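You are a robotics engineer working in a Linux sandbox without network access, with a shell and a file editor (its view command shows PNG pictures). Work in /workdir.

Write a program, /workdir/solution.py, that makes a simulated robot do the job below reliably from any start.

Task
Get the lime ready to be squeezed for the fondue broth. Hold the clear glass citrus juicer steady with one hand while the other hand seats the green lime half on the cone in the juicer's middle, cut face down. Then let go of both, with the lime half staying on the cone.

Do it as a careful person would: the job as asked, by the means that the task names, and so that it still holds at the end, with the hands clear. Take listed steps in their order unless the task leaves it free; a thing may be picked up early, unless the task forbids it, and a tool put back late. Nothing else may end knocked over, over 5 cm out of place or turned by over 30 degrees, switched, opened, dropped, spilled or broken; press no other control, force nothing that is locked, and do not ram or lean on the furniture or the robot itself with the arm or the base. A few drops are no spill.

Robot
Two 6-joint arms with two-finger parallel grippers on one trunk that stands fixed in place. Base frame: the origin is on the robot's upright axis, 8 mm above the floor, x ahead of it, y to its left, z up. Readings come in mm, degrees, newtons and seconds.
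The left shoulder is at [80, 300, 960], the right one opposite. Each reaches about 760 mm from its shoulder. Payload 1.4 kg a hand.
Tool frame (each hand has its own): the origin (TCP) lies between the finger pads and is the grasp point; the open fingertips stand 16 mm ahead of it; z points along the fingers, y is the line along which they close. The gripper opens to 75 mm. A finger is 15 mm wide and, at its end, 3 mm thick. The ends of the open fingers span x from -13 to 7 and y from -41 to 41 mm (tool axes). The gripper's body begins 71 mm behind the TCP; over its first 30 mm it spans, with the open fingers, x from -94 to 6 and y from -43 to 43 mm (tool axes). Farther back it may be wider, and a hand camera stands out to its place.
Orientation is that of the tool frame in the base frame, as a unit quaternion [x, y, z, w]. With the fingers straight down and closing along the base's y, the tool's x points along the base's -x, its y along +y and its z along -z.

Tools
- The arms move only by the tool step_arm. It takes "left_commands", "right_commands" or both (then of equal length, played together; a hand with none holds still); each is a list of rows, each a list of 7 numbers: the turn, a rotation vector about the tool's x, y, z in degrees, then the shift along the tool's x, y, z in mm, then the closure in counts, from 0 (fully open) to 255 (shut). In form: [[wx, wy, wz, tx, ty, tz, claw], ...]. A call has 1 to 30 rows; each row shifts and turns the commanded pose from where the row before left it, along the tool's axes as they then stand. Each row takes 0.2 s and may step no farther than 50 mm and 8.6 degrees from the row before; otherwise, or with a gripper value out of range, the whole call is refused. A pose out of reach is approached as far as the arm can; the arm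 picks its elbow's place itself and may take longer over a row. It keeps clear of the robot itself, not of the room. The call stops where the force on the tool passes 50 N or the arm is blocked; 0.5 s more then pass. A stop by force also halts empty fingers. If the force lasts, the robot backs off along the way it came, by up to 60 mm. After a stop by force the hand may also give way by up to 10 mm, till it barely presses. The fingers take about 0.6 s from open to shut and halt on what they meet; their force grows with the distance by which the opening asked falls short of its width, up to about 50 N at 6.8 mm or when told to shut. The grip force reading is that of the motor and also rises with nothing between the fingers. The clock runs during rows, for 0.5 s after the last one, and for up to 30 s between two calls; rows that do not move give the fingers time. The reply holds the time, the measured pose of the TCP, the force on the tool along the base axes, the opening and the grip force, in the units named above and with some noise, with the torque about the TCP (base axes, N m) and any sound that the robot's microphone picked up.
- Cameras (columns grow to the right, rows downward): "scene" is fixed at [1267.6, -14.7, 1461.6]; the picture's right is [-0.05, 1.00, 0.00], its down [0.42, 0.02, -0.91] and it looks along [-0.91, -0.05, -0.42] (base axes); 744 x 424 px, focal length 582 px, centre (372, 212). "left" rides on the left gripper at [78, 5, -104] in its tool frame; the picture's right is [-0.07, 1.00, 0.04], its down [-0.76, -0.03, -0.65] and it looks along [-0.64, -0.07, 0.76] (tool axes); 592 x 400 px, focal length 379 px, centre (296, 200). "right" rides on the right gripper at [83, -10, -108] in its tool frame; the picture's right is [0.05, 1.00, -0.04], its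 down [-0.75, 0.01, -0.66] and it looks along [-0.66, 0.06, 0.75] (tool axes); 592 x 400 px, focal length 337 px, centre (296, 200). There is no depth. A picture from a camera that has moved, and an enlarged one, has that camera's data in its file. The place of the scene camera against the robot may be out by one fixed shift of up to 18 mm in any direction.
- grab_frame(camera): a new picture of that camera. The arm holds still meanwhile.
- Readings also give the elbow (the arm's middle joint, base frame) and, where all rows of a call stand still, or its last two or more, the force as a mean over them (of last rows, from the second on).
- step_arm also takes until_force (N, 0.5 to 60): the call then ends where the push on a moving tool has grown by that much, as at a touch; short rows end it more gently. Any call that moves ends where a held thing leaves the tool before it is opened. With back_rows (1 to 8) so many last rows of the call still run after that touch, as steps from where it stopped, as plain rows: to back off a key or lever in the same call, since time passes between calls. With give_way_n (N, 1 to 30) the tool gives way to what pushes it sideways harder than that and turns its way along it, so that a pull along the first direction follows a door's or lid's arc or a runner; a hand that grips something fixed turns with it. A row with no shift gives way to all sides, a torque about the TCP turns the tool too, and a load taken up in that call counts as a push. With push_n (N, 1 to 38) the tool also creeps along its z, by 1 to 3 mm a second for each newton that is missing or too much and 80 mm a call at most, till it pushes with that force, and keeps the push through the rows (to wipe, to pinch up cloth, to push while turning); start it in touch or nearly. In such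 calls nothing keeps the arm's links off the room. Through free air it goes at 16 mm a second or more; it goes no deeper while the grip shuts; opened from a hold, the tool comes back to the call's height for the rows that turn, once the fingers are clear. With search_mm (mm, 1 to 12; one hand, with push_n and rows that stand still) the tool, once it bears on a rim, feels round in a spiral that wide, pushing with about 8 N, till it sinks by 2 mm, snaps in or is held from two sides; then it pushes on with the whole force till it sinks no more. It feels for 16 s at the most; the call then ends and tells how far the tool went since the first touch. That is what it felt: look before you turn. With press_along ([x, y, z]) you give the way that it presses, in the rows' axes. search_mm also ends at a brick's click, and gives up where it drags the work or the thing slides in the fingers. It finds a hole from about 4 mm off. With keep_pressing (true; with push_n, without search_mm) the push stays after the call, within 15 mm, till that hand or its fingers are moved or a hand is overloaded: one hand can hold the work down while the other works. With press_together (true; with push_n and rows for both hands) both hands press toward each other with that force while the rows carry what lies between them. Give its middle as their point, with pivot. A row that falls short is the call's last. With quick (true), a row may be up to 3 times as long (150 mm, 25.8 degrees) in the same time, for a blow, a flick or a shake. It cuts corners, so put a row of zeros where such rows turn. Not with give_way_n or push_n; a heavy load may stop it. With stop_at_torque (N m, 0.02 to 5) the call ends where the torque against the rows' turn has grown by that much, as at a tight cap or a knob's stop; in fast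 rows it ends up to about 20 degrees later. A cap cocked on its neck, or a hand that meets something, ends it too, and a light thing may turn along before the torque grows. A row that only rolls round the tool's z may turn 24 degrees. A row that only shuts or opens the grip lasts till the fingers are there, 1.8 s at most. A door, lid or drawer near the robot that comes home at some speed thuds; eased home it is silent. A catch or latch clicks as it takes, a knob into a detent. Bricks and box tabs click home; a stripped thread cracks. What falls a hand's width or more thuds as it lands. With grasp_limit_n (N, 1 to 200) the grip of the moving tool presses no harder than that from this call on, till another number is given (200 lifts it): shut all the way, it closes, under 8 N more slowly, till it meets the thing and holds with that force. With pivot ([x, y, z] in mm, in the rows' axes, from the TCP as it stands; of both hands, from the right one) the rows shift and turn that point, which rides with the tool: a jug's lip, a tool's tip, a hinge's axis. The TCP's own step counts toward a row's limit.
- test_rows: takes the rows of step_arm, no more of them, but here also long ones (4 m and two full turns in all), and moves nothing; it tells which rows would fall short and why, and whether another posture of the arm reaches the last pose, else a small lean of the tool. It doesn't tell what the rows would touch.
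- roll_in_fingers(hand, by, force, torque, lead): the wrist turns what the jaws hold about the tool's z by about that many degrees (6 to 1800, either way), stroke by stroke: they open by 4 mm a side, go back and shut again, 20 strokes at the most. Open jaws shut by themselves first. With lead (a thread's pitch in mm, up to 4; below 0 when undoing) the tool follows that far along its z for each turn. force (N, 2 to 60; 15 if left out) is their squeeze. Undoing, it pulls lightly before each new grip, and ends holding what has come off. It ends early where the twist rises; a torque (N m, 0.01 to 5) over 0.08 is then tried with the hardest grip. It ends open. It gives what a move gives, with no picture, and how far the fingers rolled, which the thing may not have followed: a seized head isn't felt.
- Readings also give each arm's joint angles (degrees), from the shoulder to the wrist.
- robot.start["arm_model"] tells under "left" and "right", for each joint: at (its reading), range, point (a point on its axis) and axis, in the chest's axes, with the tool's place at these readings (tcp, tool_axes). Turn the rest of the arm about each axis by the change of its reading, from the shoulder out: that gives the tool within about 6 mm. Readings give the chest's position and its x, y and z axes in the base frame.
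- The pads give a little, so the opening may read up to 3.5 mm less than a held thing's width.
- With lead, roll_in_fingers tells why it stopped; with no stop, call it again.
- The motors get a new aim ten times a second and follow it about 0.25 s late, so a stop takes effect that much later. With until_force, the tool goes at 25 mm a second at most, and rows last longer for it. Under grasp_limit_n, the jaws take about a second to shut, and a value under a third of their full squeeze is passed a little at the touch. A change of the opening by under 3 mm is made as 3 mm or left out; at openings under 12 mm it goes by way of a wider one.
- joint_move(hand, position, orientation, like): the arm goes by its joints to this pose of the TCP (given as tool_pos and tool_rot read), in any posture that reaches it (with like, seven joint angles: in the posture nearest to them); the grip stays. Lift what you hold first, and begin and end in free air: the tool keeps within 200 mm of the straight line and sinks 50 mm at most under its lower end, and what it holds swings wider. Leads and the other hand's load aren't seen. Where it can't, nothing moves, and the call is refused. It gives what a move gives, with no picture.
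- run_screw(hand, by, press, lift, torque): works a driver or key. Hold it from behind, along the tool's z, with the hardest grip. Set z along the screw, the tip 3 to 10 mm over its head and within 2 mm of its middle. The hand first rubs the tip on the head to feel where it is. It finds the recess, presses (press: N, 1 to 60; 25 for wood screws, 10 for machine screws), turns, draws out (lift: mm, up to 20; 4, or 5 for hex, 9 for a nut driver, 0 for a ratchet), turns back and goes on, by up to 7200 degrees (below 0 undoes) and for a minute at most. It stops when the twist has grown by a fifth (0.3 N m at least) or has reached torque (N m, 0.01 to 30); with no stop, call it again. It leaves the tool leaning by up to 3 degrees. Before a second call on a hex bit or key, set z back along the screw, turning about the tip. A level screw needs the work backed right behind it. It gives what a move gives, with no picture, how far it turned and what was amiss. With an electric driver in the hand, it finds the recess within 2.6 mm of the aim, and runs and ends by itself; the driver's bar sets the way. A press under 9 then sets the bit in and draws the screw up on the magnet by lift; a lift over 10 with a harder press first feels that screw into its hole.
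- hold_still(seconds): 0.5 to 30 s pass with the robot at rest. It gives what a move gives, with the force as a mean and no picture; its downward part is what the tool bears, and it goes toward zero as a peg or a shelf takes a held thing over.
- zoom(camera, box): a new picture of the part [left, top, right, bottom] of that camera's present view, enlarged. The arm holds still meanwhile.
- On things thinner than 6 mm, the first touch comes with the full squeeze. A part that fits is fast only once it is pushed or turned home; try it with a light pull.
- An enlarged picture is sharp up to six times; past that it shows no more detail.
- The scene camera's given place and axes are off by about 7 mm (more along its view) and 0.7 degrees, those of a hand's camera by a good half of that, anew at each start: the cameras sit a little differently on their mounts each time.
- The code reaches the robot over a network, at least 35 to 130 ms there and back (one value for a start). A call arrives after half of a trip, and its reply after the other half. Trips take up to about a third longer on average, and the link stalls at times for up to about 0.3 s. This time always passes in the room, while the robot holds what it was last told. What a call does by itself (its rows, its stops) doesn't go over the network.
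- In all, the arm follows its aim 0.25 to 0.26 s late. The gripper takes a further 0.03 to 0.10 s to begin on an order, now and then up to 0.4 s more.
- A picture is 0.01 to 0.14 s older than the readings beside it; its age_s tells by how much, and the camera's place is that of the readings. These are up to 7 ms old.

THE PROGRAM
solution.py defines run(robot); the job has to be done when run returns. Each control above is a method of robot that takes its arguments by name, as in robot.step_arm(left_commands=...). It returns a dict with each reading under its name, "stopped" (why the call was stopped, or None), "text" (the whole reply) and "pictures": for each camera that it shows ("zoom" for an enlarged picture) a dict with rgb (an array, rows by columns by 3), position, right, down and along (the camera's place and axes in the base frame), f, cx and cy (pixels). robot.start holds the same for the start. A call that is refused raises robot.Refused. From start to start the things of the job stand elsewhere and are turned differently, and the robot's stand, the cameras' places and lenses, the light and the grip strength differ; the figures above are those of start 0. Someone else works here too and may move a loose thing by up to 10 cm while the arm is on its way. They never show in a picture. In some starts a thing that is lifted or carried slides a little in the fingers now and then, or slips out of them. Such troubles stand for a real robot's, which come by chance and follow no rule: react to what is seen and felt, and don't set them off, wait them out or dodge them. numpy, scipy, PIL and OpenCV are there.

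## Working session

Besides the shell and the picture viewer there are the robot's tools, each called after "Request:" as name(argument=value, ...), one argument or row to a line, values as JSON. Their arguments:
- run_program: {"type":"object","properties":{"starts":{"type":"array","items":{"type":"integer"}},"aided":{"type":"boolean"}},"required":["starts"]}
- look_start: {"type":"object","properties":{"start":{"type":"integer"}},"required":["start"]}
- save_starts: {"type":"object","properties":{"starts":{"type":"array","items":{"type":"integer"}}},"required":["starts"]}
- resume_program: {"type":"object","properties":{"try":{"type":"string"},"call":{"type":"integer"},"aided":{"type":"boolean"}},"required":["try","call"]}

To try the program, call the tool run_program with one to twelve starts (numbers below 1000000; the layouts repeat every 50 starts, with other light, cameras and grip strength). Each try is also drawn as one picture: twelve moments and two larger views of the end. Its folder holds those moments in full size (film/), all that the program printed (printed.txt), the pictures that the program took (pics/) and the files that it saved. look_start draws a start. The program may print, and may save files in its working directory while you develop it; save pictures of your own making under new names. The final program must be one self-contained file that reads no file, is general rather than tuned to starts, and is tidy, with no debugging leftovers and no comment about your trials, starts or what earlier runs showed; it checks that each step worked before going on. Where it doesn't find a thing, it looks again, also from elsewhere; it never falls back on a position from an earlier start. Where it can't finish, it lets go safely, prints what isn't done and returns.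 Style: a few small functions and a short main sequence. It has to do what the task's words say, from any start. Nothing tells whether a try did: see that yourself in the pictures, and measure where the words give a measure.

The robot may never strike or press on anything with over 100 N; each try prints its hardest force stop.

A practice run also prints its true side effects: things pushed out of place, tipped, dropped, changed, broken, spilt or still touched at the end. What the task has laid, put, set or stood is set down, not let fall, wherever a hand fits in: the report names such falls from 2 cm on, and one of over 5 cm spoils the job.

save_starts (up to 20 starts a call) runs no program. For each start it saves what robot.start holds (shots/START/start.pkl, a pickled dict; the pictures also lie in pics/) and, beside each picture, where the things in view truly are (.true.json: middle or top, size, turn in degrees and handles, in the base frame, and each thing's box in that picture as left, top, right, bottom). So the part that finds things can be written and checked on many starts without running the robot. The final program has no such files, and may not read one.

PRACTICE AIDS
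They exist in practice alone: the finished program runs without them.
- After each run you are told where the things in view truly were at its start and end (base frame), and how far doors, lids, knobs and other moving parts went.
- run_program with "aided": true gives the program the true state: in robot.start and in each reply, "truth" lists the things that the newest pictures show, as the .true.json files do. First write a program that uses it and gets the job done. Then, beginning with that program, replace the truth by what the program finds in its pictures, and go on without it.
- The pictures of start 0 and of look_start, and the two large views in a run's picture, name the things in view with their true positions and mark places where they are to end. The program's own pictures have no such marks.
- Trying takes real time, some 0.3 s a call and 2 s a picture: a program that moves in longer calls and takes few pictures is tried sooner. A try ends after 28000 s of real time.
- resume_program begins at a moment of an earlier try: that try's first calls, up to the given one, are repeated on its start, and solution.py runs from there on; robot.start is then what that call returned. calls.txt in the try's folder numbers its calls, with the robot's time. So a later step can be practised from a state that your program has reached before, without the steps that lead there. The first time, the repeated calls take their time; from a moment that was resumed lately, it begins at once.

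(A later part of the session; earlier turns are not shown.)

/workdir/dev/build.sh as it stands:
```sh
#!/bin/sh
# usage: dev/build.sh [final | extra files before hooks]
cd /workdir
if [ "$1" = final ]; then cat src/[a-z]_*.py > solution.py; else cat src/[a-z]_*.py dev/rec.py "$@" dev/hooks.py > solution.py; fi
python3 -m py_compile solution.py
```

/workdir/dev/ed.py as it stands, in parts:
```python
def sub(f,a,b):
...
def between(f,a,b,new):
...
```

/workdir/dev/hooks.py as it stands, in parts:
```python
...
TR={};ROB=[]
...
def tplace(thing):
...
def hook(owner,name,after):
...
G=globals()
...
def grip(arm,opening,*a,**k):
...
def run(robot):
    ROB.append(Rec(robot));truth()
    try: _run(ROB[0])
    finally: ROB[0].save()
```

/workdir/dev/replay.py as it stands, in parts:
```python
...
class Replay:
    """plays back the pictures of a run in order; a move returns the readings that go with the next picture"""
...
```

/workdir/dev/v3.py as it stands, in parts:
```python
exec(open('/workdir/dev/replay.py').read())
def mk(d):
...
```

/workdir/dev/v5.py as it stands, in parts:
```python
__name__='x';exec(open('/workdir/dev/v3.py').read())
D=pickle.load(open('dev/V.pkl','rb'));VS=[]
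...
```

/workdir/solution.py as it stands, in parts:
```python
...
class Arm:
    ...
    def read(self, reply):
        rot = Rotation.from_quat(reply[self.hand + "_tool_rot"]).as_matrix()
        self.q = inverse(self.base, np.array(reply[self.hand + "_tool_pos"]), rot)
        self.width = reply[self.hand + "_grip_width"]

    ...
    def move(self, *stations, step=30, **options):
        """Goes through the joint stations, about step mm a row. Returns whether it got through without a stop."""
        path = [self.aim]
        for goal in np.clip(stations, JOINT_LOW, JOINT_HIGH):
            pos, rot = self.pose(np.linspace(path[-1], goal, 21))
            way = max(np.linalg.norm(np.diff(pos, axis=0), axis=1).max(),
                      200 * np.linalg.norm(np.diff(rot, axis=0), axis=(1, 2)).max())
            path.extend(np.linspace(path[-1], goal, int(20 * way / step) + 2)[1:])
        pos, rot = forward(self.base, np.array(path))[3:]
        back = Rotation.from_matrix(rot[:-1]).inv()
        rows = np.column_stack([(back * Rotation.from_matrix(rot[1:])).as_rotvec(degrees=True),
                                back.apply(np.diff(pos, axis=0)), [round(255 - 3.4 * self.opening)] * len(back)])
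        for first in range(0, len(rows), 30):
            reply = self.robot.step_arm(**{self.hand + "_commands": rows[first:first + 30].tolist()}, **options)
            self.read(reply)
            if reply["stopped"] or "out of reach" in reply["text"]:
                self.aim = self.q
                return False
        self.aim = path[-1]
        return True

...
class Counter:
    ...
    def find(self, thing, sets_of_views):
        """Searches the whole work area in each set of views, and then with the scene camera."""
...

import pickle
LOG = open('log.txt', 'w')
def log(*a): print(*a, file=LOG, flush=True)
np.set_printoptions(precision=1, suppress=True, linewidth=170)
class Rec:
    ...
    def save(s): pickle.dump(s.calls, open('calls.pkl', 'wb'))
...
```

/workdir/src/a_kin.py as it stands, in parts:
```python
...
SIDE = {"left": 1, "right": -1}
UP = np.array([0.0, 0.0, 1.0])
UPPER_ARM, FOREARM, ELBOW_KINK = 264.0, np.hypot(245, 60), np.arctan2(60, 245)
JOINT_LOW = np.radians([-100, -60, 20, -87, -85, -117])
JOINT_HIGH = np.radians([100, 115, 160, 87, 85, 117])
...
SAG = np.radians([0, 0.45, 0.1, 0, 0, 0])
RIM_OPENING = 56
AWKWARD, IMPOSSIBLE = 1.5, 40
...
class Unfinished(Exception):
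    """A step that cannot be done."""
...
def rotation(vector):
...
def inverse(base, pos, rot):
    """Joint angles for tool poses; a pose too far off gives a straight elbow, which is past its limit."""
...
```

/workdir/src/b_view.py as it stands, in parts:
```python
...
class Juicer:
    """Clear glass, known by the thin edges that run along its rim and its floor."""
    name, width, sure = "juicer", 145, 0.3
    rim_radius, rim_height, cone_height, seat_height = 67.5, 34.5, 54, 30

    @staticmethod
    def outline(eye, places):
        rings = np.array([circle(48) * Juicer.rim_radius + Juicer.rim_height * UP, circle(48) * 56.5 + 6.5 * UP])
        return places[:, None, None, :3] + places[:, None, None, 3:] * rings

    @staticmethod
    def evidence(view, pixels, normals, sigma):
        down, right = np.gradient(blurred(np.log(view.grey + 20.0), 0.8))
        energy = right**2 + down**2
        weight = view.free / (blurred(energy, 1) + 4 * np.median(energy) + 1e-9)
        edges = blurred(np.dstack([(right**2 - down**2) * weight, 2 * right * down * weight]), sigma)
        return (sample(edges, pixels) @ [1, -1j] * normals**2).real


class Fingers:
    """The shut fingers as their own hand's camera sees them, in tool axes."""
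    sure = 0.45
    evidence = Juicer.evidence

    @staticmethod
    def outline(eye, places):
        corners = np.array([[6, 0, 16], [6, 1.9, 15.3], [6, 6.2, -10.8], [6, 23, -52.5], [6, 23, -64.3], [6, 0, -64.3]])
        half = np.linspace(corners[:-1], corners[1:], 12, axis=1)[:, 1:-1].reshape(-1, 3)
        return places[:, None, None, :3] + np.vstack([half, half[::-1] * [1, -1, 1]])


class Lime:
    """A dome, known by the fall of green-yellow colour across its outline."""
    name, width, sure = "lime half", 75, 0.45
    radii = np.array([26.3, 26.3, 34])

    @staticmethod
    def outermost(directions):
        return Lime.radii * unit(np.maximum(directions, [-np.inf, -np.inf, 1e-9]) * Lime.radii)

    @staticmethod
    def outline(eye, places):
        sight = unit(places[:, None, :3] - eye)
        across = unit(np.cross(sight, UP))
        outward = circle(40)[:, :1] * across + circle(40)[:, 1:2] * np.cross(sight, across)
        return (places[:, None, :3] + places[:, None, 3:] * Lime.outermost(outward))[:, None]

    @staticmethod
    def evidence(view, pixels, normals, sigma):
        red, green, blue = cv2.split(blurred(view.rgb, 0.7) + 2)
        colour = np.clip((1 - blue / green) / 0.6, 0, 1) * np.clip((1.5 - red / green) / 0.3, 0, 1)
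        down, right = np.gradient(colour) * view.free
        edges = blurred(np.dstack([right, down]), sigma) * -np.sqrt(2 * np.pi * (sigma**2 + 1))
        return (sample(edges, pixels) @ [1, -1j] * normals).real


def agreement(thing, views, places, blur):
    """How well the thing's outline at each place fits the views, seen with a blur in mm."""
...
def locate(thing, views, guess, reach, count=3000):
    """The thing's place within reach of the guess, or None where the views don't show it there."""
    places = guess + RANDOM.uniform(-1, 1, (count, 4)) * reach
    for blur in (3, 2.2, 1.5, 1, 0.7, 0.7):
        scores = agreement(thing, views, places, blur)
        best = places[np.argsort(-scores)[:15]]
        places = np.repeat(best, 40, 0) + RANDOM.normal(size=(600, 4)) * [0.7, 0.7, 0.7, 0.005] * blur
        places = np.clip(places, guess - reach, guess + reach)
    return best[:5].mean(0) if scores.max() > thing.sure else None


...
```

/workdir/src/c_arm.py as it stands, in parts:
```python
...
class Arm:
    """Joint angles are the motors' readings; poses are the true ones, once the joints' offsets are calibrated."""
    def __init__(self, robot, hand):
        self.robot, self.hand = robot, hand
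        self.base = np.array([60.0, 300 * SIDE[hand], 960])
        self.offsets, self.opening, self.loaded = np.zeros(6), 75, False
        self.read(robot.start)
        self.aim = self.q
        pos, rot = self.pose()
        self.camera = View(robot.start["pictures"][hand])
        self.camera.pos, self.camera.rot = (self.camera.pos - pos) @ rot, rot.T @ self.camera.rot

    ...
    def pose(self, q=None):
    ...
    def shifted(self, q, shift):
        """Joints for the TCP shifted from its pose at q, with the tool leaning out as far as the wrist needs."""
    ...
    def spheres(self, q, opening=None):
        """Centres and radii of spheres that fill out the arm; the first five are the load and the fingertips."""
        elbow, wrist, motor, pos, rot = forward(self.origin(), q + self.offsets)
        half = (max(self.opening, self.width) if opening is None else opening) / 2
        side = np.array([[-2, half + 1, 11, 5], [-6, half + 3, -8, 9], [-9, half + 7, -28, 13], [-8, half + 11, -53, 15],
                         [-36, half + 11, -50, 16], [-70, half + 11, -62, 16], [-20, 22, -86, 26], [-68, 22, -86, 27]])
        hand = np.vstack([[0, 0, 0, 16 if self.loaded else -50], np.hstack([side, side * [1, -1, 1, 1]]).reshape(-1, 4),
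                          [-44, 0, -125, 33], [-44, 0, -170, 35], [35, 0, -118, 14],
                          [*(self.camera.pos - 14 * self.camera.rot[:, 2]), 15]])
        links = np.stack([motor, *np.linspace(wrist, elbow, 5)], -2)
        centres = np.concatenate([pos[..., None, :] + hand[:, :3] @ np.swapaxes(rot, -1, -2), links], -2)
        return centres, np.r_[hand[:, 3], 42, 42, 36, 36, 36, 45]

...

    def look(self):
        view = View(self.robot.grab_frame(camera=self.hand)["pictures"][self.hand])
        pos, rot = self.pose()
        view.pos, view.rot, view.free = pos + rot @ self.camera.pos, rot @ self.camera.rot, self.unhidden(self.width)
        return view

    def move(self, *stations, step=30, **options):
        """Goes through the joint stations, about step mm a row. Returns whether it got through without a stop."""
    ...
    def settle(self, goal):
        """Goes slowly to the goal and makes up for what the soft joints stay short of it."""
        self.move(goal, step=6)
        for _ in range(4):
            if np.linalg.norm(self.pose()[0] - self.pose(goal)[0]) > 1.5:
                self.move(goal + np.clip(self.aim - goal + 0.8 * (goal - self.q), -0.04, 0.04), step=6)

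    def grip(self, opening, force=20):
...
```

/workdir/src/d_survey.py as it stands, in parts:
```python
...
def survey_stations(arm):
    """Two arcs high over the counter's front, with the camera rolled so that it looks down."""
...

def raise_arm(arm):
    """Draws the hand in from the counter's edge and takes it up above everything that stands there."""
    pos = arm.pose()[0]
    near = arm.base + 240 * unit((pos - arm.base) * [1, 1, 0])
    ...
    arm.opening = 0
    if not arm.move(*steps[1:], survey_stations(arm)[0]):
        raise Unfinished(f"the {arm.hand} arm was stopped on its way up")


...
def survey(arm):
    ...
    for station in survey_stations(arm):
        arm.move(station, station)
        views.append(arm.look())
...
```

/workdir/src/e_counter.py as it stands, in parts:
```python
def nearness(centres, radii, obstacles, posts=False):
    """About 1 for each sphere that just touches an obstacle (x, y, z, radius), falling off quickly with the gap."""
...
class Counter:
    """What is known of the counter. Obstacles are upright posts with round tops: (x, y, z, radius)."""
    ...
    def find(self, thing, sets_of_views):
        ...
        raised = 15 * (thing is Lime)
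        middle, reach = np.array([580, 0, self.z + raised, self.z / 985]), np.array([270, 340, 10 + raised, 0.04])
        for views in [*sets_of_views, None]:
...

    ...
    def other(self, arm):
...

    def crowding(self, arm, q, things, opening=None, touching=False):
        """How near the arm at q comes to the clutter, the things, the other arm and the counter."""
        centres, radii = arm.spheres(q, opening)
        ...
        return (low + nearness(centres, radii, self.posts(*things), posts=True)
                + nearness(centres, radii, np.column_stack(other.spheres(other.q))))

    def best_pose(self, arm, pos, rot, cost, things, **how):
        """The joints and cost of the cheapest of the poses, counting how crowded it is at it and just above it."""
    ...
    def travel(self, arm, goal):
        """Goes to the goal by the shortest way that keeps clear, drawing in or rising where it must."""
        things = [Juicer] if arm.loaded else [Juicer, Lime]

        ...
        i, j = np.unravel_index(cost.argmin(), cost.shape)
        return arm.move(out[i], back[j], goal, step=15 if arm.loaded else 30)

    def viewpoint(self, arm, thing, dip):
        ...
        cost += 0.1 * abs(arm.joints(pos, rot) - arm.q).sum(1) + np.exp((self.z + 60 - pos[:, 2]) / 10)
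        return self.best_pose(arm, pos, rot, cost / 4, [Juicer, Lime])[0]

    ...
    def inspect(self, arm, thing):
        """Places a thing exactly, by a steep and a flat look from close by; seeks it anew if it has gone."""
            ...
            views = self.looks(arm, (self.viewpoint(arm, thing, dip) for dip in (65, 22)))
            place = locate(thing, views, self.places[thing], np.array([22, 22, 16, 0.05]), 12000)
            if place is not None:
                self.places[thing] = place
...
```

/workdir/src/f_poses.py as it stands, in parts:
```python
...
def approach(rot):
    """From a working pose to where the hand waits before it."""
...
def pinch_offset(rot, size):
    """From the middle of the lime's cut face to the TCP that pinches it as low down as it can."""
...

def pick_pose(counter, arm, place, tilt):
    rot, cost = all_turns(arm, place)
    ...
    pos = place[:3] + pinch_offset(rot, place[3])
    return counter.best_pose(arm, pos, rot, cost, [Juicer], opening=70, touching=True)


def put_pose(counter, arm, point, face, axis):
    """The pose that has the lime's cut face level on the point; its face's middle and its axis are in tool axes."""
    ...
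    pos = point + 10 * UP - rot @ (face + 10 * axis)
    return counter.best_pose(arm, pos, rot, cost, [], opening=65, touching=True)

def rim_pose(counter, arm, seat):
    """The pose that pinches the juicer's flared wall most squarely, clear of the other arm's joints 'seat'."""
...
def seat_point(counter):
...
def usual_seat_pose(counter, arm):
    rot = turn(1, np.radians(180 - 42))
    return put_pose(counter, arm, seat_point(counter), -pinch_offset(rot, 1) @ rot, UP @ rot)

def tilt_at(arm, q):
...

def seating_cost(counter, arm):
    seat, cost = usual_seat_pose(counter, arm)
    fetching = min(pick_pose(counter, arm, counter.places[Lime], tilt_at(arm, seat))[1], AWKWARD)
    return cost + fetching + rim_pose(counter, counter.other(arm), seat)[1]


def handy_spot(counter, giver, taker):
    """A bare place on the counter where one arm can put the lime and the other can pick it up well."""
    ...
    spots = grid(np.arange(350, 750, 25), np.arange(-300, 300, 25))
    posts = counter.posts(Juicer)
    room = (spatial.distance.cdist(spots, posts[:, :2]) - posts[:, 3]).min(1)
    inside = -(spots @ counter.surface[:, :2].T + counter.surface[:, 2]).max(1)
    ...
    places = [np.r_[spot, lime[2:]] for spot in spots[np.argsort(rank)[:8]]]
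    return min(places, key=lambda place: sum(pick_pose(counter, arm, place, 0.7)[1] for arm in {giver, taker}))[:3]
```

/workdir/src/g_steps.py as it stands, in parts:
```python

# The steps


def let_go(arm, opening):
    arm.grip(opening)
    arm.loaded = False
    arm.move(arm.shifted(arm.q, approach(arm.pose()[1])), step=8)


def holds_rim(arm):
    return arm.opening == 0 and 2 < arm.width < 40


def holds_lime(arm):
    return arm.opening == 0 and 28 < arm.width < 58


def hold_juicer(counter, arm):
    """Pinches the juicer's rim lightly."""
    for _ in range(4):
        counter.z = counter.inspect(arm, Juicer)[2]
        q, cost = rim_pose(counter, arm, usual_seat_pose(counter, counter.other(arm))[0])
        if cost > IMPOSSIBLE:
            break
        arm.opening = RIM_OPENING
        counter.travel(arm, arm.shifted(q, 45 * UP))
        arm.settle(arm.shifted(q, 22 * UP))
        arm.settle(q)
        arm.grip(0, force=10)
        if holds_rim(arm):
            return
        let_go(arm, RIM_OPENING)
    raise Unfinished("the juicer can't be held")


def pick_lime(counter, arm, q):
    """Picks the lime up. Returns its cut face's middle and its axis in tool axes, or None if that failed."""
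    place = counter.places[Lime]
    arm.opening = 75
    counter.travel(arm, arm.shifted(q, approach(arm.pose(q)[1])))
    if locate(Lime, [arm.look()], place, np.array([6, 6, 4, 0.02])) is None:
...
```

```bash
cd /workdir && cat dev/ed.py && cat > /tmp/e.py <<'E'
import sys;sys.path.insert(0,'/workdir/dev')
from ed import *
sub('b_view','67.5, 34.5, 54, 30','67.5, 35, 30');sub('b_view','rim_height, cone_height, seat_height','rim_height, seat_height')
sub('b_view','* 56.5 +','* 54.5 +')
sub('b_view','name, width, sure = "juicer", 145, 0.3','name, width, rough, sure = "juicer", 145, 1.0, 0.27')
sub('b_view','    sure = 0.45\n','    rough, sure = 0.7, 0.4\n')
sub('b_view','name, width, sure = "lime half", 75, 0.45','name, width, rough, sure = "lime half", 75, 2.0, 0.38')
sub('b_view','for blur in (3, 2.2, 1.5, 1, 0.7, 0.7):\n        scores = agreement(thing, views, places, blur)','for blur in (3, 2.2, 1.5, 1, 0.7, 0.7):\n        scores = agreement(thing, views, places, max(blur, thing.rough))')
sub('c_arm','self.offsets, self.opening, self.loaded = np.zeros(6), 75, False','self.offsets, self.opening, self.holding, self.load = np.zeros(6), 75, None, None')
sub('c_arm','16 if self.loaded else -50','16 if self.holding is Lime else -50')
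sub('c_arm','''    def look(self):
''','''    def look(self):
        self.move(self.aim)
''')
sub('c_arm','''        """Goes slowly to the goal and makes up for what the soft joints stay short of it."""
        self.move(goal, step=6)
        for _ in range(4):
            if np.linalg.norm(self.pose()[0] - self.pose(goal)[0]) > 1.5:
                self.move(goal + np.clip(self.aim - goal + 0.8 * (goal - self.q), -0.04, 0.04), step=6)
''','''        """Goes slowly to the goal and makes up for what the soft joints stay short. Returns whether it is there."""
        aim = goal
        for _ in range(5):
            if not self.move(aim, step=6):
                return False
            miss = np.linalg.norm(self.pose()[0] - self.pose(goal)[0])
            if miss < 1.5:
                break
            aim = goal + np.clip(aim - goal + 0.8 * (goal - self.q), -0.04, 0.04)
        return miss < 6
''')
sub('d_survey','arm.move(station, station)','arm.move(station)')
sub('d_survey','''def raise_arm(arm):''','''def parked(arm):
    return survey_stations(arm)[0]


def raise_arm(arm):''')
sub('d_survey','*steps[1:], survey_stations(arm)[0]','*steps[1:], parked(arm)')
sub('e_counter','self.z / 985]), np.array([270, 340, 10 + raised, 0.04])','self.z / COUNTER_HEIGHT]), np.array([270, 340, 10 + raised, 0.03])')
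sub('a_kin','RIM_OPENING = 56','COUNTER_HEIGHT, RIM_OPENING = 965, 56')
sub('e_counter','''opening=None, touching=False):
        """How near the arm at q comes to the clutter, the things, the other arm and the counter."""''','''opening=None, touching=False, beside=None):
        """How near the arm at q comes to the counter, the clutter, the things and the other arm (at 'beside')."""''')
sub('e_counter','other.spheres(other.q)','other.spheres(other.q if beside is None else beside)')
sub('e_counter','if arm.loaded else [Juicer, Lime]','if arm.holding is Lime else [Juicer, Lime]')
sub('e_counter','15 if arm.loaded else 30','15 if arm.holding else 30')
sub('e_counter','''        return self.best_pose(arm, pos, rot, cost / 4''','''        between = place[:3] + 18 * UP - sight[:, None] * np.arange(70, 200, 40)[:, None]
        cost += np.minimum(nearness(between, 10, np.column_stack(self.other(arm).spheres(self.other(arm).q))), 3)
        return self.best_pose(arm, pos, rot, cost / 4''')
sub('e_counter','''            place = locate(thing, views, self.places[thing], np.array([22, 22, 16, 0.05]), 12000)
''','''            guess = np.r_[self.places[thing][:3], self.z / COUNTER_HEIGHT]
            place = locate(thing, views, guess, np.array([40, 30, 18, 0.012]), 20000)
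''')
sub('f_poses','def pick_pose(counter, arm, place, tilt):','def pick_pose(counter, arm, place, tilt, beside=None):')
sub('f_poses','opening=70, touching=True)','opening=70, touching=True, beside=beside)')
sub('f_poses','def put_pose(counter, arm, point, face, axis):','def put_pose(counter, arm, point, face, axis, beside=None):')
sub('f_poses','opening=65, touching=True)','opening=65, touching=True, beside=beside)')
sub('f_poses','@ rot, UP @ rot)','@ rot, UP @ rot, parked(counter.other(arm)))')
between('f_poses','def seating_cost','def handy_spot','''def seating_cost(counter, arm):
    seat, seating = usual_seat_pose(counter, arm)
    rim, holding = rim_pose(counter, counter.other(arm), seat)
    return seating + holding + min(pick_pose(counter, arm, counter.places[Lime], tilt_at(arm, seat), rim)[1], AWKWARD)


''')
open('/workdir/src/g_steps.py','w').write('''

# The steps


def let_go(arm):
    away = 45 * UP if arm.holding is Juicer else approach(arm.pose()[1])
    arm.grip(arm.width + 24)
    arm.holding = None
    arm.move(arm.shifted(arm.q, away), step=8)


def hold_juicer(counter, arm, seat):
    """Pinches the juicer's rim lightly, clear of the other arm's joints 'seat'."""
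    for _ in range(4):
        counter.z = counter.inspect(arm, Juicer)[2]
        q, cost = rim_pose(counter, arm, seat)
        if cost > IMPOSSIBLE:
            break
        arm.opening = RIM_OPENING
        if not counter.travel(arm, arm.shifted(q, 45 * UP)):
            continue
        locate(Juicer, [arm.look()], counter.places[Juicer], np.array([10, 10, 5, 0]))
        arm.holding = Juicer
        if arm.settle(arm.shifted(q, 22 * UP)) and arm.settle(q):
            arm.grip(0, force=10)
            if 2 < arm.width < 40:
                return
        let_go(arm)
    raise Unfinished("the juicer can't be held")


def last_look(counter, arm, thing):
    """From where the hand waits: how far the thing lies off its supposed place, or None if it isn't seen there."""
    place = locate(thing, [arm.look()], counter.places[thing], np.array([10, 10, 4, 0]))
    if place is None:
        return None
    shift, counter.places[thing] = (place - counter.places[thing])[:3], place
    return shift


def pick_lime(counter, arm, q):
    """Picks the lime up and notes how it sits in the hand. Returns whether that worked."""
    arm.opening = 75
    shift = last_look(counter, arm, Lime) if counter.travel(arm, arm.shifted(q, approach(arm.pose(q)[1]))) else None
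    if shift is None:
        return False
    arm.settle(arm.shifted(q, shift + 8 * UP))
    arm.move(arm.shifted(arm.aim, -10 * UP), step=4)
    arm.grip(0)
    (pos, rot), place = arm.pose(), counter.places[Lime]
    face = ((place[:3] - pos) @ rot) * [1, 0, 1] - (pinch_offset(rot, place[3]) @ rot) * [0, 1, 0]
    arm.holding, arm.load = Lime, (face, UP @ rot)
    if has_lime(arm) and arm.move(arm.shifted(arm.q, 28 * UP), step=6) and has_lime(arm):
        return True
    let_go(arm)
    return False


def has_lime(arm):
    return arm.holding is Lime and 28 < arm.width < 58


def lower_lime(arm, q):
    """Lowers the lime till it bears. Returns whether it got down to its place at q."""
    if not arm.settle(arm.shifted(q, 28 * UP)):
        return False
    arm.settle(arm.shifted(q, 14 * UP))
    arm.move(arm.shifted(arm.aim, -20 * UP), step=4)
    return arm.pose()[0][2] - arm.pose(q)[0][2] < 12


def set_lime_down(counter, arm, point):
    q = put_pose(counter, arm, point, *arm.load)[0]
    if counter.travel(arm, arm.shifted(q, 30 * UP)) and lower_lime(arm, q):
        counter.places[Lime][:3] = point
    let_go(arm)


def seat_lime(counter, arm):
    """Carries the lime over the cone, lowers it and lets go. Returns whether it went down onto the cone."""
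    for _ in range(3):
        q = put_pose(counter, arm, seat_point(counter), *arm.load)[0]
        if has_lime(arm) and counter.travel(arm, arm.shifted(q, 42 * UP)):
            shift = last_look(counter, arm, Juicer)
            if lower_lime(arm, q if shift is None else arm.shifted(q, shift)):
                counter.places[Lime][:3] = seat_point(counter)
                let_go(arm)
                return True
    release(counter, arm)
    return False


def release(counter, arm):
    """Lets go of what the hand holds, setting the lime back down first."""
    if has_lime(arm):
        set_lime_down(counter, arm, counter.places[Lime][:3])
    elif arm.holding:
        let_go(arm)


def withdraw(counter, arm):
    release(counter, arm)
    counter.travel(arm, parked(arm))


def seated(counter):
    offset = counter.places[Lime][:3] - seat_point(counter)
    return np.hypot(*offset[:2]) < 12 and abs(offset[2]) < 10


def move_lime(counter, seater, holder):
    """Takes the lime one step on: onto the cone, or first to a handier place. Returns whether it is on the cone."""
    seat = usual_seat_pose(counter, seater)[0]
    rim = holder.q if holder.holding else rim_pose(counter, holder, seat)[0]

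    def pick(arm, beside=None):
        return pick_pose(counter, arm, counter.places[Lime], tilt_at(seater, seat), beside)

    direct = pick(seater, rim)[1] < AWKWARD
    arm = seater if direct else min(seater, holder, key=lambda arm: pick(arm, parked(counter.other(arm)))[1])
    if not direct:
        release(counter, holder)
        withdraw(counter, counter.other(arm))
    elif not holder.holding:
        withdraw(counter, seater)
        hold_juicer(counter, holder, seat)
        counter.inspect(seater, Juicer)
    counter.inspect(arm, Lime)
    q, cost = pick(arm)
    if cost > IMPOSSIBLE:
        raise Unfinished("neither hand can reach the lime half")
    if pick_lime(counter, arm, q):
        if not direct:
            set_lime_down(counter, arm, handy_spot(counter, arm, seater, rim))
        elif seat_lime(counter, arm):
            withdraw(counter, holder)
            counter.inspect(arm, Juicer)
    counter.inspect(arm, Lime)
    return seated(counter)


def run(robot):
    arms = [Arm(robot, hand) for hand in SIDE]
    counter = None
    try:
        for arm in arms:
            raise_arm(arm)
        counter = Counter(robot, arms)
        seater, holder = sorted(arms, key=lambda arm: seating_cost(counter, arm))
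        if not any(move_lime(counter, seater, holder) for _ in range(6)):
            raise Unfinished("it didn't stay there")
        print("The lime half sits on the cone.")
    except (Unfinished, robot.Refused) as trouble:
        print("Not done: the lime half isn't seated on the cone:", trouble)
    for arm in arms if counter else ():
        withdraw(counter, arm)
''')
sub('f_poses','def handy_spot(counter, giver, taker):','def handy_spot(counter, giver, taker, rim):')
sub('f_poses','''    posts = counter.posts(Juicer)
''','''    holder = np.column_stack(counter.other(taker).spheres(rim))
    posts = np.vstack([counter.posts(Juicer), holder])
''')
sub('f_poses','''    return min(places, key=lambda place: sum(pick_pose(counter, arm, place, 0.7)[1] for arm in {giver, taker}))[:3]''','''    return min(places, key=lambda place: pick_pose(counter, giver, place, 0.7)[1]
               + 2 * pick_pose(counter, taker, place, 0.7, rim)[1])[:3]''')
E
python3 /tmp/e.py && cat >> dev/hooks.py <<'E'
LOC=[]
hook(G,'locate',lambda r,thing,views,guess,reach,*a:thing is not Fingers and LOC.append((len(ROB[0].calls)-1,thing.__name__,[v.__dict__ for v in views],np.array(guess),reach,r,tplace(thing),dict(TR))))
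hook(Counter,'__init__',lambda r,c,*a:pickle.dump(({k:v for k,v in c.__dict__.items() if k not in('robot','arms')},[{**{k:v for k,v in a.__dict__.items() if k!='robot'},'camera':a.camera.__dict__} for a in c.arms]),open('counter.pkl','wb')))
hook(Rec,'save',lambda r,*a:pickle.dump(LOC,open('loc.pkl','wb')))
E
dev/build.sh && df -h /workdir | tail -1 && du -sh runs
```

```text
def sub(f,a,b):
    f='/workdir/src/'+f+'.py';s=open(f).read();assert a in s,(f,a);open(f,'w').write(s.replace(a,b))
def between(f,a,b,new):
    f='/workdir/src/'+f+'.py';s=open(f).read();i=s.index(a);j=s.index(b,i) if b else len(s);open(f,'w').write(s[:i]+new+s[j:])
/dev/vda        252G  3.0G   79G   4% /
925M	runs
```

Request:
run_program(
  starts=[0,25,1,2],
  aided=true,
)

```text
start 0: the program crashed; ended at 59 s after 76 calls; force stops 0; side effects: none; picture: runs/011_start0/film.png
truly, at the start (base frame, mm): glass citrus juicer middle [596.0, 111.0, 986.0], turned -94.0 degrees; lime half middle [581.0, -107.0, 976.0], turned -112.0 degrees; juicer cone top [586.0, 112.0, 989.0], turned 45.0 degrees; four zone key middle [487.0, 439.0, 964.0], slid to -0.0 (shut 0.0, open 2.0); three zone key middle [492.0, 488.0, 964.0], slid to -0.0 (shut 0.0, open 2.0); wooden spoon middle [495.0, -445.0, 967.0], turned -11.0 degrees; fondue pot middle [493.0, -688.0, 1015.0], turned -75.0 degrees; lemongrass stalk middle [645.0, -311.0, 964.0], turned -24.0 degrees
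truly, at the end (base frame, mm): glass citrus juicer middle [596.0, 111.0, 986.0], turned -94.0 degrees; lime half middle [581.0, -107.0, 976.0], turned -112.0 degrees; juicer cone top [586.0, 112.0, 989.0], turned 45.0 degrees; four zone key middle [487.0, 439.0, 964.0], slid to -0.0 (shut 0.0, open 2.0); three zone key middle [492.0, 488.0, 964.0], slid to -0.0 (shut 0.0, open 2.0); wooden spoon middle [495.0, -445.0, 967.0], turned -11.0 degrees; lemongrass stalk middle [645.0, -311.0, 964.0], turned -24.0 degrees
truly, parts that move: four zone key slides from 0 (shut) to 2 (open) mm: -0 at the start, -0 to -0 on the way, -0 at the end; three zone key slides from 0 (shut) to 2 (open) mm: -0 at the start, -0 to -0 on the way, -0 at the end; two zone key slides from 0 (shut) to 2 (open) mm: -0 at the start, -0 to -0 on the way, -0 at the end
Traceback (most recent call last):
  File "solution.py", line 863, in run
    try: _run(ROB[0])
         ~~~~^^^^^^^^
  File "solution.py", line 791, in run
    counter = Counter(robot, arms)
  File "solution.py", line 834, in g
    r=f(*a,**k);m=after(r,*a,**k)
                  ~~~~~^^^^^^^^^^
  File "solution.py", line 867, in <lambda>
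    hook(Counter,'__init__',lambda r,c,*a:pickle.dump(({k:v for k,v in c.__dict__.items() if k not in('robot','arms')},[{**{k:v for k,v in a.__dict__.items() if k!='robot'},'camera':a.camera.__dict__} for a in c.arms]),open('counter.pkl','wb')))
                                          ~~~~~~~~~~~^^^^^^^^^^^^^^^^^^^^^^^^^^^^^^^^^^^^^^^^^^^^^^^^^^^^^^^^^^^^^^^^^^^^^^^^^^^^^^^^^^^^^^^^^^^^^^^^^^^^^^^^^^^^^^^^^^^^^^^^^^^^^^^^^^^^^^^^^^^^^^^^^^^^^^^^^^^^^^^^^^^^^^^^^^^^^^^^^^^^^^^^^^^^^^^
_pickle.PicklingError: Can't pickle <class '<run_path>.Juicer'>: import of module '<run_path>' failed

start 25: the program crashed; ended at 69 s after 77 calls; force stops 0; side effects: none; picture: runs/011_start25/film.png
truly, at the start (base frame, mm): glass citrus juicer middle [501.0, 102.0, 945.0], turned 119.0 degrees; lime half middle [594.0, -242.0, 935.0], turned -22.0 degrees; juicer cone top [509.0, 106.0, 948.0], turned -102.0 degrees; two zone key middle [384.0, 493.0, 924.0], slid to -0.0 (shut 0.0, open 2.0); three zone key middle [389.0, 447.0, 924.0], slid to -0.0 (shut 0.0, open 2.0); one zone key middle [379.0, 539.0, 924.0], slid to -0.0 (shut 0.0, open 2.0); four zone key middle [394.0, 401.0, 924.0], slid to -0.0 (shut 0.0, open 2.0); plus key middle [371.0, 609.0, 924.0], slid to -0.0 (shut 0.0, open 2.0); minus key middle [366.0, 655.0, 924.0], slid to -0.0 (shut 0.0, open 2.0); wooden spoon middle [577.0, -423.0, 927.0], turned 0.0 degrees; lemongrass stalk middle [718.0, -196.0, 924.0], turned -27.0 degrees; lemongrass stalk middle [741.0, -275.0, 924.0], turned 20.0 degrees
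truly, at the end (base frame, mm): glass citrus juicer middle [501.0, 102.0, 945.0], turned 119.0 degrees; lime half middle [594.0, -242.0, 935.0], turned -22.0 degrees; juicer cone top [509.0, 106.0, 948.0], turned -102.0 degrees; four zone key middle [394.0, 401.0, 924.0], slid to -0.0 (shut 0.0, open 2.0); three zone key middle [389.0, 447.0, 924.0], slid to -0.0 (shut 0.0, open 2.0)
truly, parts that move: two zone key slides from 0 (shut) to 2 (open) mm: -0 at the start, -0 to -0 on the way, -0 at the end; three zone key slides from 0 (shut) to 2 (open) mm: -0 at the start, -0 to -0 on the way, -0 at the end; one zone key slides from 0 (shut) to 2 (open) mm: -0 at the start, -0 to -0 on the way, -0 at the end; four zone key slides from 0 (shut) to 2 (open) mm: -0 at the start, -0 to -0 on the way, -0 at the end; plus key slides from 0 (shut) to 2 (open) mm: -0 at the start, -0 to -0 on the way, -0 at the end; minus key slides from 0 (shut) to 2 (open) mm: -0 at the start, -0 to -0 on the way, -0 at the end
Traceback (most recent call last):
  File "solution.py", line 863, in run
    try: _run(ROB[0])
         ~~~~^^^^^^^^
  File "solution.py", line 791, in run
    counter = Counter(robot, arms)
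  File "solution.py", line 834, in g
    r=f(*a,**k);m=after(r,*a,**k)
                  ~~~~~^^^^^^^^^^
  File "solution.py", line 867, in <lambda>
    hook(Counter,'__init__',lambda r,c,*a:pickle.dump(({k:v for k,v in c.__dict__.items() if k not in('robot','arms')},[{**{k:v for k,v in a.__dict__.items() if k!='robot'},'camera':a.camera.__dict__} for a in c.arms]),open('counter.pkl','wb')))
                                          ~~~~~~~~~~~^^^^^^^^^^^^^^^^^^^^^^^^^^^^^^^^^^^^^^^^^^^^^^^^^^^^^^^^^^^^^^^^^^^^^^^^^^^^^^^^^^^^^^^^^^^^^^^^^^^^^^^^^^^^^^^^^^^^^^^^^^^^^^^^^^^^^^^^^^^^^^^^^^^^^^^^^^^^^^^^^^^^^^^^^^^^^^^^^^^^^^^^^^^^^^^
_pickle.PicklingError: Can't pickle <class '<run_path>.Juicer'>: import of module '<run_path>' failed

start 1: the program crashed; ended at 67 s after 76 calls; force stops 0; side effects: none; picture: runs/011_start1/film.png
truly, at the start (base frame, mm): glass citrus juicer middle [439.0, 202.0, 1004.0], turned 151.0 degrees; lime half middle [539.0, -20.0, 994.0], turned -45.0 degrees; juicer cone top [444.0, 211.0, 1007.0], turned -70.0 degrees; four zone key middle [372.0, 460.0, 982.0], slid to -0.0 (shut 0.0, open 2.0); curry jar middle [465.0, 440.0, 1036.0], turned -108.0 degrees; lid middle [465.0, 440.0, 1084.0], turned -108.0 degrees; paprika jar middle [568.0, 402.0, 1036.0], turned -15.0 degrees; washing-up liquid bottle middle [507.0, -238.0, 1097.0], turned -89.0 degrees; wooden spoon middle [569.0, -403.0, 985.0], turned 1.0 degrees; lid middle [507.0, -238.0, 1211.0], turned -89.0 degrees; top utensil unit drawer middle [587.0, 100.0, 847.0], slid to 0.0 (shut 0.0, open 510.0); spring onion middle [691.0, 187.0, 1010.0], turned -83.0 degrees; fondue pot middle [619.0, -641.0, 1033.0], turned -63.0 degrees; spring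 onion middle [737.0, 171.0, 1010.0], turned -83.0 degrees
truly, at the end (base frame, mm): glass citrus juicer middle [439.0, 202.0, 1004.0], turned 151.0 degrees; lime half middle [539.0, -20.0, 994.0], turned -45.0 degrees; juicer cone top [444.0, 211.0, 1007.0], turned -70.0 degrees; lid middle [507.0, -238.0, 1211.0], turned -89.0 degrees; washing-up liquid bottle middle [507.0, -238.0, 1097.0], turned -89.0 degrees; lid middle [465.0, 440.0, 1084.0], turned -108.0 degrees; lid middle [568.0, 402.0, 1084.0], turned -15.0 degrees; curry jar middle [465.0, 440.0, 1036.0], turned -108.0 degrees; paprika jar middle [568.0, 402.0, 1036.0], turned -15.0 degrees; four zone key middle [372.0, 460.0, 982.0], slid to -0.0 (shut 0.0, open 2.0); wooden spoon middle [569.0, -403.0, 985.0], turned 1.0 degrees; spring onion middle [691.0, 187.0, 1010.0], turned -83.0 degrees; lemongrass stalk middle [715.0, -228.0, 982.0], turned -7.0 degrees; spring onion middle [737.0, 171.0, 1010.0], turned -83.0 degrees
truly, parts that move: four zone key slides from 0 (shut) to 2 (open) mm: -0 at the start, -0 to -0 on the way, -0 at the end; top utensil unit drawer slides from 0 (shut) to 510 (open) mm: 0 at the start, 0 to 0 on the way, 0 at the end; three zone key slides from 0 (shut) to 2 (open) mm: -0 at the start, -0 to -0 on the way, -0 at the end; two zone key slides from 0 (shut) to 2 (open) mm: -0 at the start, -0 to -0 on the way, -0 at the end
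Traceback (most recent call last):
  File "solution.py", line 863, in run
    try: _run(ROB[0])
         ~~~~^^^^^^^^
  File "solution.py", line 791, in run
    counter = Counter(robot, arms)
  File "solution.py", line 834, in g
    r=f(*a,**k);m=after(r,*a,**k)
                  ~~~~~^^^^^^^^^^
  File "solution.py", line 867, in <lambda>
    hook(Counter,'__init__',lambda r,c,*a:pickle.dump(({k:v for k,v in c.__dict__.items() if k not in('robot','arms')},[{**{k:v for k,v in a.__dict__.items() if k!='robot'},'camera':a.camera.__dict__} for a in c.arms]),open('counter.pkl','wb')))
                                          ~~~~~~~~~~~^^^^^^^^^^^^^^^^^^^^^^^^^^^^^^^^^^^^^^^^^^^^^^^^^^^^^^^^^^^^^^^^^^^^^^^^^^^^^^^^^^^^^^^^^^^^^^^^^^^^^^^^^^^^^^^^^^^^^^^^^^^^^^^^^^^^^^^^^^^^^^^^^^^^^^^^^^^^^^^^^^^^^^^^^^^^^^^^^^^^^^^^^^^^^^^
_pickle.PicklingError: Can't pickle <class '<run_path>.Juicer'>: import of module '<run_path>' failed

start 2: the program crashed; ended at 61 s after 76 calls; force stops 0; side effects: none; picture: runs/011_start2/film.png
truly, at the start (base frame, mm): glass citrus juicer middle [524.0, 75.0, 975.0], turned 96.0 degrees; lime half middle [465.0, -125.0, 965.0], turned -97.0 degrees; juicer cone top [534.0, 76.0, 977.0], turned -125.0 degrees; chilli sauce bottle middle [514.0, 286.0, 1045.0], turned 32.0 degrees; lid middle [514.0, 286.0, 1136.0], turned 32.0 degrees; four zone key middle [463.0, 478.0, 953.0], slid to -0.0 (shut 0.0, open 2.0); wooden spoon middle [502.0, -395.0, 956.0], turned -9.0 degrees; lid middle [504.0, -277.0, 1048.0], turned -154.0 degrees; fondue pot middle [509.0, -634.0, 1003.0], turned -73.0 degrees; turmeric jar middle [504.0, -277.0, 1001.0], turned -154.0 degrees; soy sauce bottle middle [657.0, 233.0, 1043.0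], turned -43.0 degrees; lid middle [657.0, 233.0, 1133.0], turned -43.0 degrees; top utensil unit drawer middle [608.0, 90.0, 819.0], slid to 0.0 (shut 0.0, open 503.0)
truly, at the end (base frame, mm): glass citrus juicer middle [524.0, 75.0, 975.0], turned 96.0 degrees; lime half middle [465.0, -125.0, 965.0], turned -97.0 degrees; juicer cone top [534.0, 76.0, 977.0], turned -125.0 degrees; lid middle [514.0, 286.0, 1136.0], turned 32.0 degrees; lid middle [504.0, -277.0, 1048.0], turned -154.0 degrees; chilli sauce bottle middle [514.0, 286.0, 1045.0], turned 32.0 degrees; lid middle [657.0, 233.0, 1133.0], turned -43.0 degrees; turmeric jar middle [504.0, -277.0, 1001.0], turned -154.0 degrees; soy sauce bottle middle [657.0, 233.0, 1043.0], turned -43.0 degrees; wooden spoon middle [502.0, -395.0, 956.0], turned -9.0 degrees; four zone key middle [463.0, 478.0, 953.0], slid to -0.0 (shut 0.0, open 2.0); lemongrass stalk middle [643.0, -266.0, 953.0], turned -4.0 degrees; lemongrass stalk middle [654.0, -182.0, 953.0], turned -30.0 degrees
truly, parts that move: four zone key slides from 0 (shut) to 2 (open) mm: -0 at the start, -0 to -0 on the way, -0 at the end; top utensil unit drawer slides from 0 (shut) to 503 (open) mm: 0 at the start, 0 to 0 on the way, 0 at the end; three zone key slides from 0 (shut) to 2 (open) mm: -0 at the start, -0 to -0 on the way, -0 at the end
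Traceback (most recent call last):
  File "solution.py", line 863, in run
    try: _run(ROB[0])
         ~~~~^^^^^^^^
  File "solution.py", line 791, in run
    counter = Counter(robot, arms)
  File "solution.py", line 834, in g
    r=f(*a,**k);m=after(r,*a,**k)
                  ~~~~~^^^^^^^^^^
  File "solution.py", line 867, in <lambda>
    hook(Counter,'__init__',lambda r,c,*a:pickle.dump(({k:v for k,v in c.__dict__.items() if k not in('robot','arms')},[{**{k:v for k,v in a.__dict__.items() if k!='robot'},'camera':a.camera.__dict__} for a in c.arms]),open('counter.pkl','wb')))
                                          ~~~~~~~~~~~^^^^^^^^^^^^^^^^^^^^^^^^^^^^^^^^^^^^^^^^^^^^^^^^^^^^^^^^^^^^^^^^^^^^^^^^^^^^^^^^^^^^^^^^^^^^^^^^^^^^^^^^^^^^^^^^^^^^^^^^^^^^^^^^^^^^^^^^^^^^^^^^^^^^^^^^^^^^^^^^^^^^^^^^^^^^^^^^^^^^^^^^^^^^^^^
_pickle.PicklingError: Can't pickle <class '<run_path>.Juicer'>: import of module '<run_path>' failed
```

```bash
cd /workdir && python3 - <<'E'
s=open('dev/hooks.py').read()
s=s.replace("{k:v for k,v in c.__dict__.items() if k not in('robot','arms')}","{k:(list(v.values()) if k=='places' else v) for k,v in c.__dict__.items() if k not in('robot','arms')}")
s=s.replace("    finally: ROB[0].save()","    except Exception: log(traceback.format_exc());print('CRASH')\n    finally: ROB[0].save()")
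open('dev/hooks.py','w').write(s)
E
cat > dev/dry.py <<'E'
"""dry run of solution.py (dev build): recorded survey, then a kinematic fake robot with perfect sight"""
import os,sys,pickle,runpy
os.makedirs('/tmp/dry',exist_ok=True);os.chdir('/tmp/dry')
exec(open('/workdir/dev/replay.py').read())
src=open('/workdir/solution.py').read();G={'__name__':'<run_path>'}
i=src.find('\nimport pickle\n');i=len(src) if i<0 else i
exec(compile(src[:i],'solution.py','exec'),G)
class Fake(Replay):
    class Refused(Exception): pass
    state=None
    def step_arm(s,**kw):
        if s.n<24: s.state=dict(super().step_arm(**kw));return s.state
        h='left' if 'left_commands' in kw else 'right';rows=np.array(kw[h+'_commands']);assert len(rows)<=30 and np.linalg.norm(rows[:,:3],axis=1).max()<8.6 and np.linalg.norm(rows[:,3:6],axis=1).max()<50
        p0=p=np.array(s.state[h+'_tool_pos']);R=Rotation.from_quat(s.state[h+'_tool_rot'])
        for r in rows: p=p+R.apply(r[3:6]);R=R*Rotation.from_rotvec(r[:3],degrees=True)
        w=(255-r[6])/3.4;w0=s.state[h+'_grip_width']
        if w==0:
            w=w0 if w0 in(47,6) else 47 if np.linalg.norm(p0-s.L[:3])<50 else 6 if np.linalg.norm(p0-s.J[:3])<100 and p0[2]<s.J[2]+60 else 0
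            if w==47: s.L[:3]+=p-p0
        elif w0==47: s.L[:3]=s.J[:3]+30*UP if np.linalg.norm((s.L-s.J)[:2])<40 else [*s.L[:2],s.z0]
        s.state={**s.state,h+'_tool_pos':p,h+'_tool_rot':R.as_quat(),h+'_grip_width':w};return s.state
    def grab_frame(s,camera):
        if s.n<24: return super().grab_frame(camera)
        s.n+=1;return s.start
    def zoom(s,**k): return {}
R=Fake(sys.argv[1] if sys.argv[1:] else '009_start1');real=G['locate']
def fake(thing,views,guess,reach,*a):
    if R.n<=24: return real(thing,views,guess,reach,*a)
    p=(R.J if thing is G['Juicer'] else R.L).copy();return p if (abs(p-guess)[:3]<reach[:3]+3).all() else None
G['locate']=fake;exec(compile(src[i:],'hooks','exec'),G);t=time.process_time();G['run'](R);print('cpu',time.process_time()-t)
E
dev/build.sh && python3 dev/dry.py && tail -5 /tmp/dry/log.txt | cut -c1-200; rm -rf runs/011_*
```

```text
Not done: the lime half isn't seated on the cone: it didn't stay there
cpu 30.595103166999998
452 let_go right L-J [  95. -231.    0.] tiltL 0 J [444. 211. 977.] 0
458 locate Lime 2 reach 40.0 0.00 [537.  -21.4 977.  100. ] err [-2.  -1.4  0.  -0.8]
459 before open left w 6 aim-pose [ 0.4 -2.5 -1. ] L-J [  95. -231.    0.] tiltL 0 J [444. 211. 977.] 0
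460 grip left w 30.0 tcp-L [-74.6 293.2  35.7] L-J [  95. -231.    0.] tiltL 0 J [444. 211. 977.] 0
461 let_go left L-J [  95. -231.    0.] tiltL 0 J [444. 211. 977.] 0
```

```bash
cd /workdir && sed -n 8,32p /tmp/dry/log.txt | cut -c1-130
```

```text
76 put_pose left cost 0.00 tilt 42 slope -0 q4 2 q5 0
76 rim_pose right cost 0.74 tilt 54 slope 20 q4 16 q5 12
76 pick_pose left cost 508.58 tilt 34 slope -16 q4 6 q5 -37
76 put_pose right cost 0.41 tilt 52 slope 0 q4 -1 q5 -0
76 rim_pose left cost 0.39 tilt 44 slope -14 q4 -24 q5 11
76 pick_pose right cost 0.04 tilt 46 slope -0 q4 -1 q5 -0
76 put_pose right cost 0.41 tilt 52 slope 0 q4 -1 q5 -0
76 rim_pose left cost 0.39 tilt 44 slope -14 q4 -24 q5 11
76 pick_pose right cost 0.04 tilt 46 slope -0 q4 -1 q5 -0
83 locate Juicer 2 reach 40.0 0.03 [444. 211. 977. 100.] err [0. 0. 0. 0.]
83 rim_pose left cost 0.38 tilt 44 slope -14 q4 -25 q5 11
86 locate Juicer 1 reach 10 0.03 [444. 211. 977. 100.] err [0. 0. 0. 0.]
88 settle left err [-0.1  0.5  0.2] L-J [  95. -231.    0.] tiltL 0 J [444. 211. 977.] 0
90 settle left err [-0.1  0.5  0.2] L-J [  95. -231.    0.] tiltL 0 J [444. 211. 977.] 0
91 grip left w 6 tcp-L [-74.6 293.2  35.7] L-J [  95. -231.    0.] tiltL 0 J [444. 211. 977.] 0
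98 locate Juicer 2 reach 40.0 -0.02 [444. 211. 977. 100.] err [0. 0. 0. 0.]
104 locate Lime 2 reach 40.0 0.00 [539. -20. 977. 100.] err [ 0.   0.   0.  -0.8]
104 pick_pose right cost 0.05 tilt 46 slope 0 q4 -1 q5 -0
107 locate Lime 1 reach 10 0.00 [539. -20. 977. 100.] err [ 0.   0.   0.  -0.8]
109 settle right err [-0.4 -0.4 -1. ] L-J [  95. -231.    0.] tiltL 0 J [444. 211. 977.] 0
111 grip right w 47 tcp-L [-2.9 -1.9 11. ] L-J [  95. -231.    0.] tiltL 0 J [444. 211. 977.] 0
113 put_pose right cost 0.19 tilt 52 slope 0 q4 8 q5 -8
116 locate Juicer 1 reach 10 0.10 [444. 211. 977. 100.] err [0. 0. 0. 0.]
121 settle right err [ -2.4  -3.  -21.1] L-J [  95. -231.    0.] tiltL 0 J [444. 211. 977.] 0
121 put_pose right cost 0.19 tilt 52 slope 0 q4 8 q5 -8
```

```bash
cd /workdir && cat > dev/v6.py <<'E'
exec(open('/workdir/dev/replay.py').read())
np.set_printoptions(precision=2)
for run in('010_start34','010_start25','010_start0'):
  R=Replay(run)
  for h in SIDE:
    a=Arm(R,h);p0=p=np.array(R.start[h+'_tool_pos']);r0=r=Rotation.from_quat(R.start[h+'_tool_rot']);P=[];RR=[];Q=[];D=[]
    for c in R.calls:
        if h+'_commands' in c[1]:
            qq=[inverse(a.base,p,r.as_matrix())]
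            for w in c[1][h+'_commands']: p=p+r.apply(w[3:6]);r=r*Rotation.from_rotvec(w[:3],degrees=True);qq.append(inverse(a.base,p,r.as_matrix()))
            a.read(c[2]);d=qq[-1]-qq[max(-3,-len(qq))];P.append(p);RR.append(r.as_matrix());Q.append(a.q);D.append(np.sign(d)*(abs(d)>.02))
    P,RR,Q,D=map(np.array,(P,RR,Q,D))
    def res(x): E=rotation(x[3:6]);return ((np.degrees(Q-inverse(a.base,(P-p0)@E.T+p0+x[:3],E@RR))+D*x[6:])*abs(D)).ravel()
    s=optimize.least_squares(res,np.zeros(12),loss='soft_l1',f_scale=.2);s0=optimize.least_squares(lambda x:res(np.r_[np.zeros(6),x]),np.zeros(6))
    print(run,h,'E',s.x[:6],'nominal',(Rotation.from_quat([0,1,0,0])*r0.inv()).as_rotvec(degrees=True),'lag',s.x[6:],'rms %.2f %.2f'%(s.fun.std(),s0.fun.std()))
E
python3 dev/v6.py
```

```text
010_start34 left E [ 0.55  0.23 -1.15 -0.06  0.02 -0.08] nominal [ 0.34 -0.8   0.  ] lag [0.21 0.55 0.47 0.32 0.55 0.35] rms 0.13 0.21
010_start34 right E [-0.18 -0.92  0.01 -0.03 -0.   -0.07] nominal [ 0.34  0.46 -0.23] lag [0.29 0.38 0.45 0.4  0.36 0.41] rms 0.30 0.35
010_start25 left E [-0.05 -0.43 -0.33 -0.09  0.11  0.  ] nominal [ 0.11  0.46 -0.46] lag [0.01 0.43 0.33 0.49 0.16 0.42] rms 0.14 0.15
010_start25 right E [ 0.64 -0.66 -0.75 -0.04 -0.04  0.19] nominal [ 0.34 -0.23 -0.46] lag [0.16 0.39 0.35 0.44 0.42 0.25] rms 0.21 0.29
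010_start0 left E [-0.04  1.36 -0.68  0.29  0.11 -0.23] nominal [-0.34  0.46 -0.11] lag [0.22 0.54 0.73 0.67 0.43 0.22] rms 0.23 0.45
010_start0 right E [-1.1   0.33 -0.53  0.18  0.16  0.08] nominal [ 0.46 -0.23  0.46] lag [ 0.19  0.1  -0.01  0.36  0.38  0.51] rms 0.33 0.46
```

```bash
cd /workdir && cat > /tmp/e.py <<'E'
import sys;sys.path.insert(0,'/workdir/dev')
from ed import *
sub('a_kin','[-100, -60, 20,','[-100, -60, 24,')
sub('a_kin','SAG = ','STRETCH = np.array([0, 0.49, -1, 0.51, 0, 0])\nSAG = ')
sub('c_arm','''            aim = goal + np.clip(aim - goal + 0.8 * (goal - self.q), -0.04, 0.04)
''','''            aim, limits = aim + 0.8 * (goal - self.q), (np.maximum(goal - 0.04, JOINT_LOW), goal + 0.04)
            aim = np.clip(aim + (aim - np.clip(aim, *limits))[2] * STRETCH, *limits)
''')
E
python3 /tmp/e.py; dev/build.sh && python3 dev/dry.py && tail -2 /tmp/dry/log.txt | cut -c1-200
```

```text
The lime half sits on the cone.
cpu 20.303567797000003
140 locate Juicer 2 reach 40.0 0.00 [444. 211. 977. 100.] err [0. 0. 0. 0.]
146 locate Lime 2 reach 40.0 0.00 [ 444.  211. 1007.  100.] err [-95.  231.   30.   -0.8]
```

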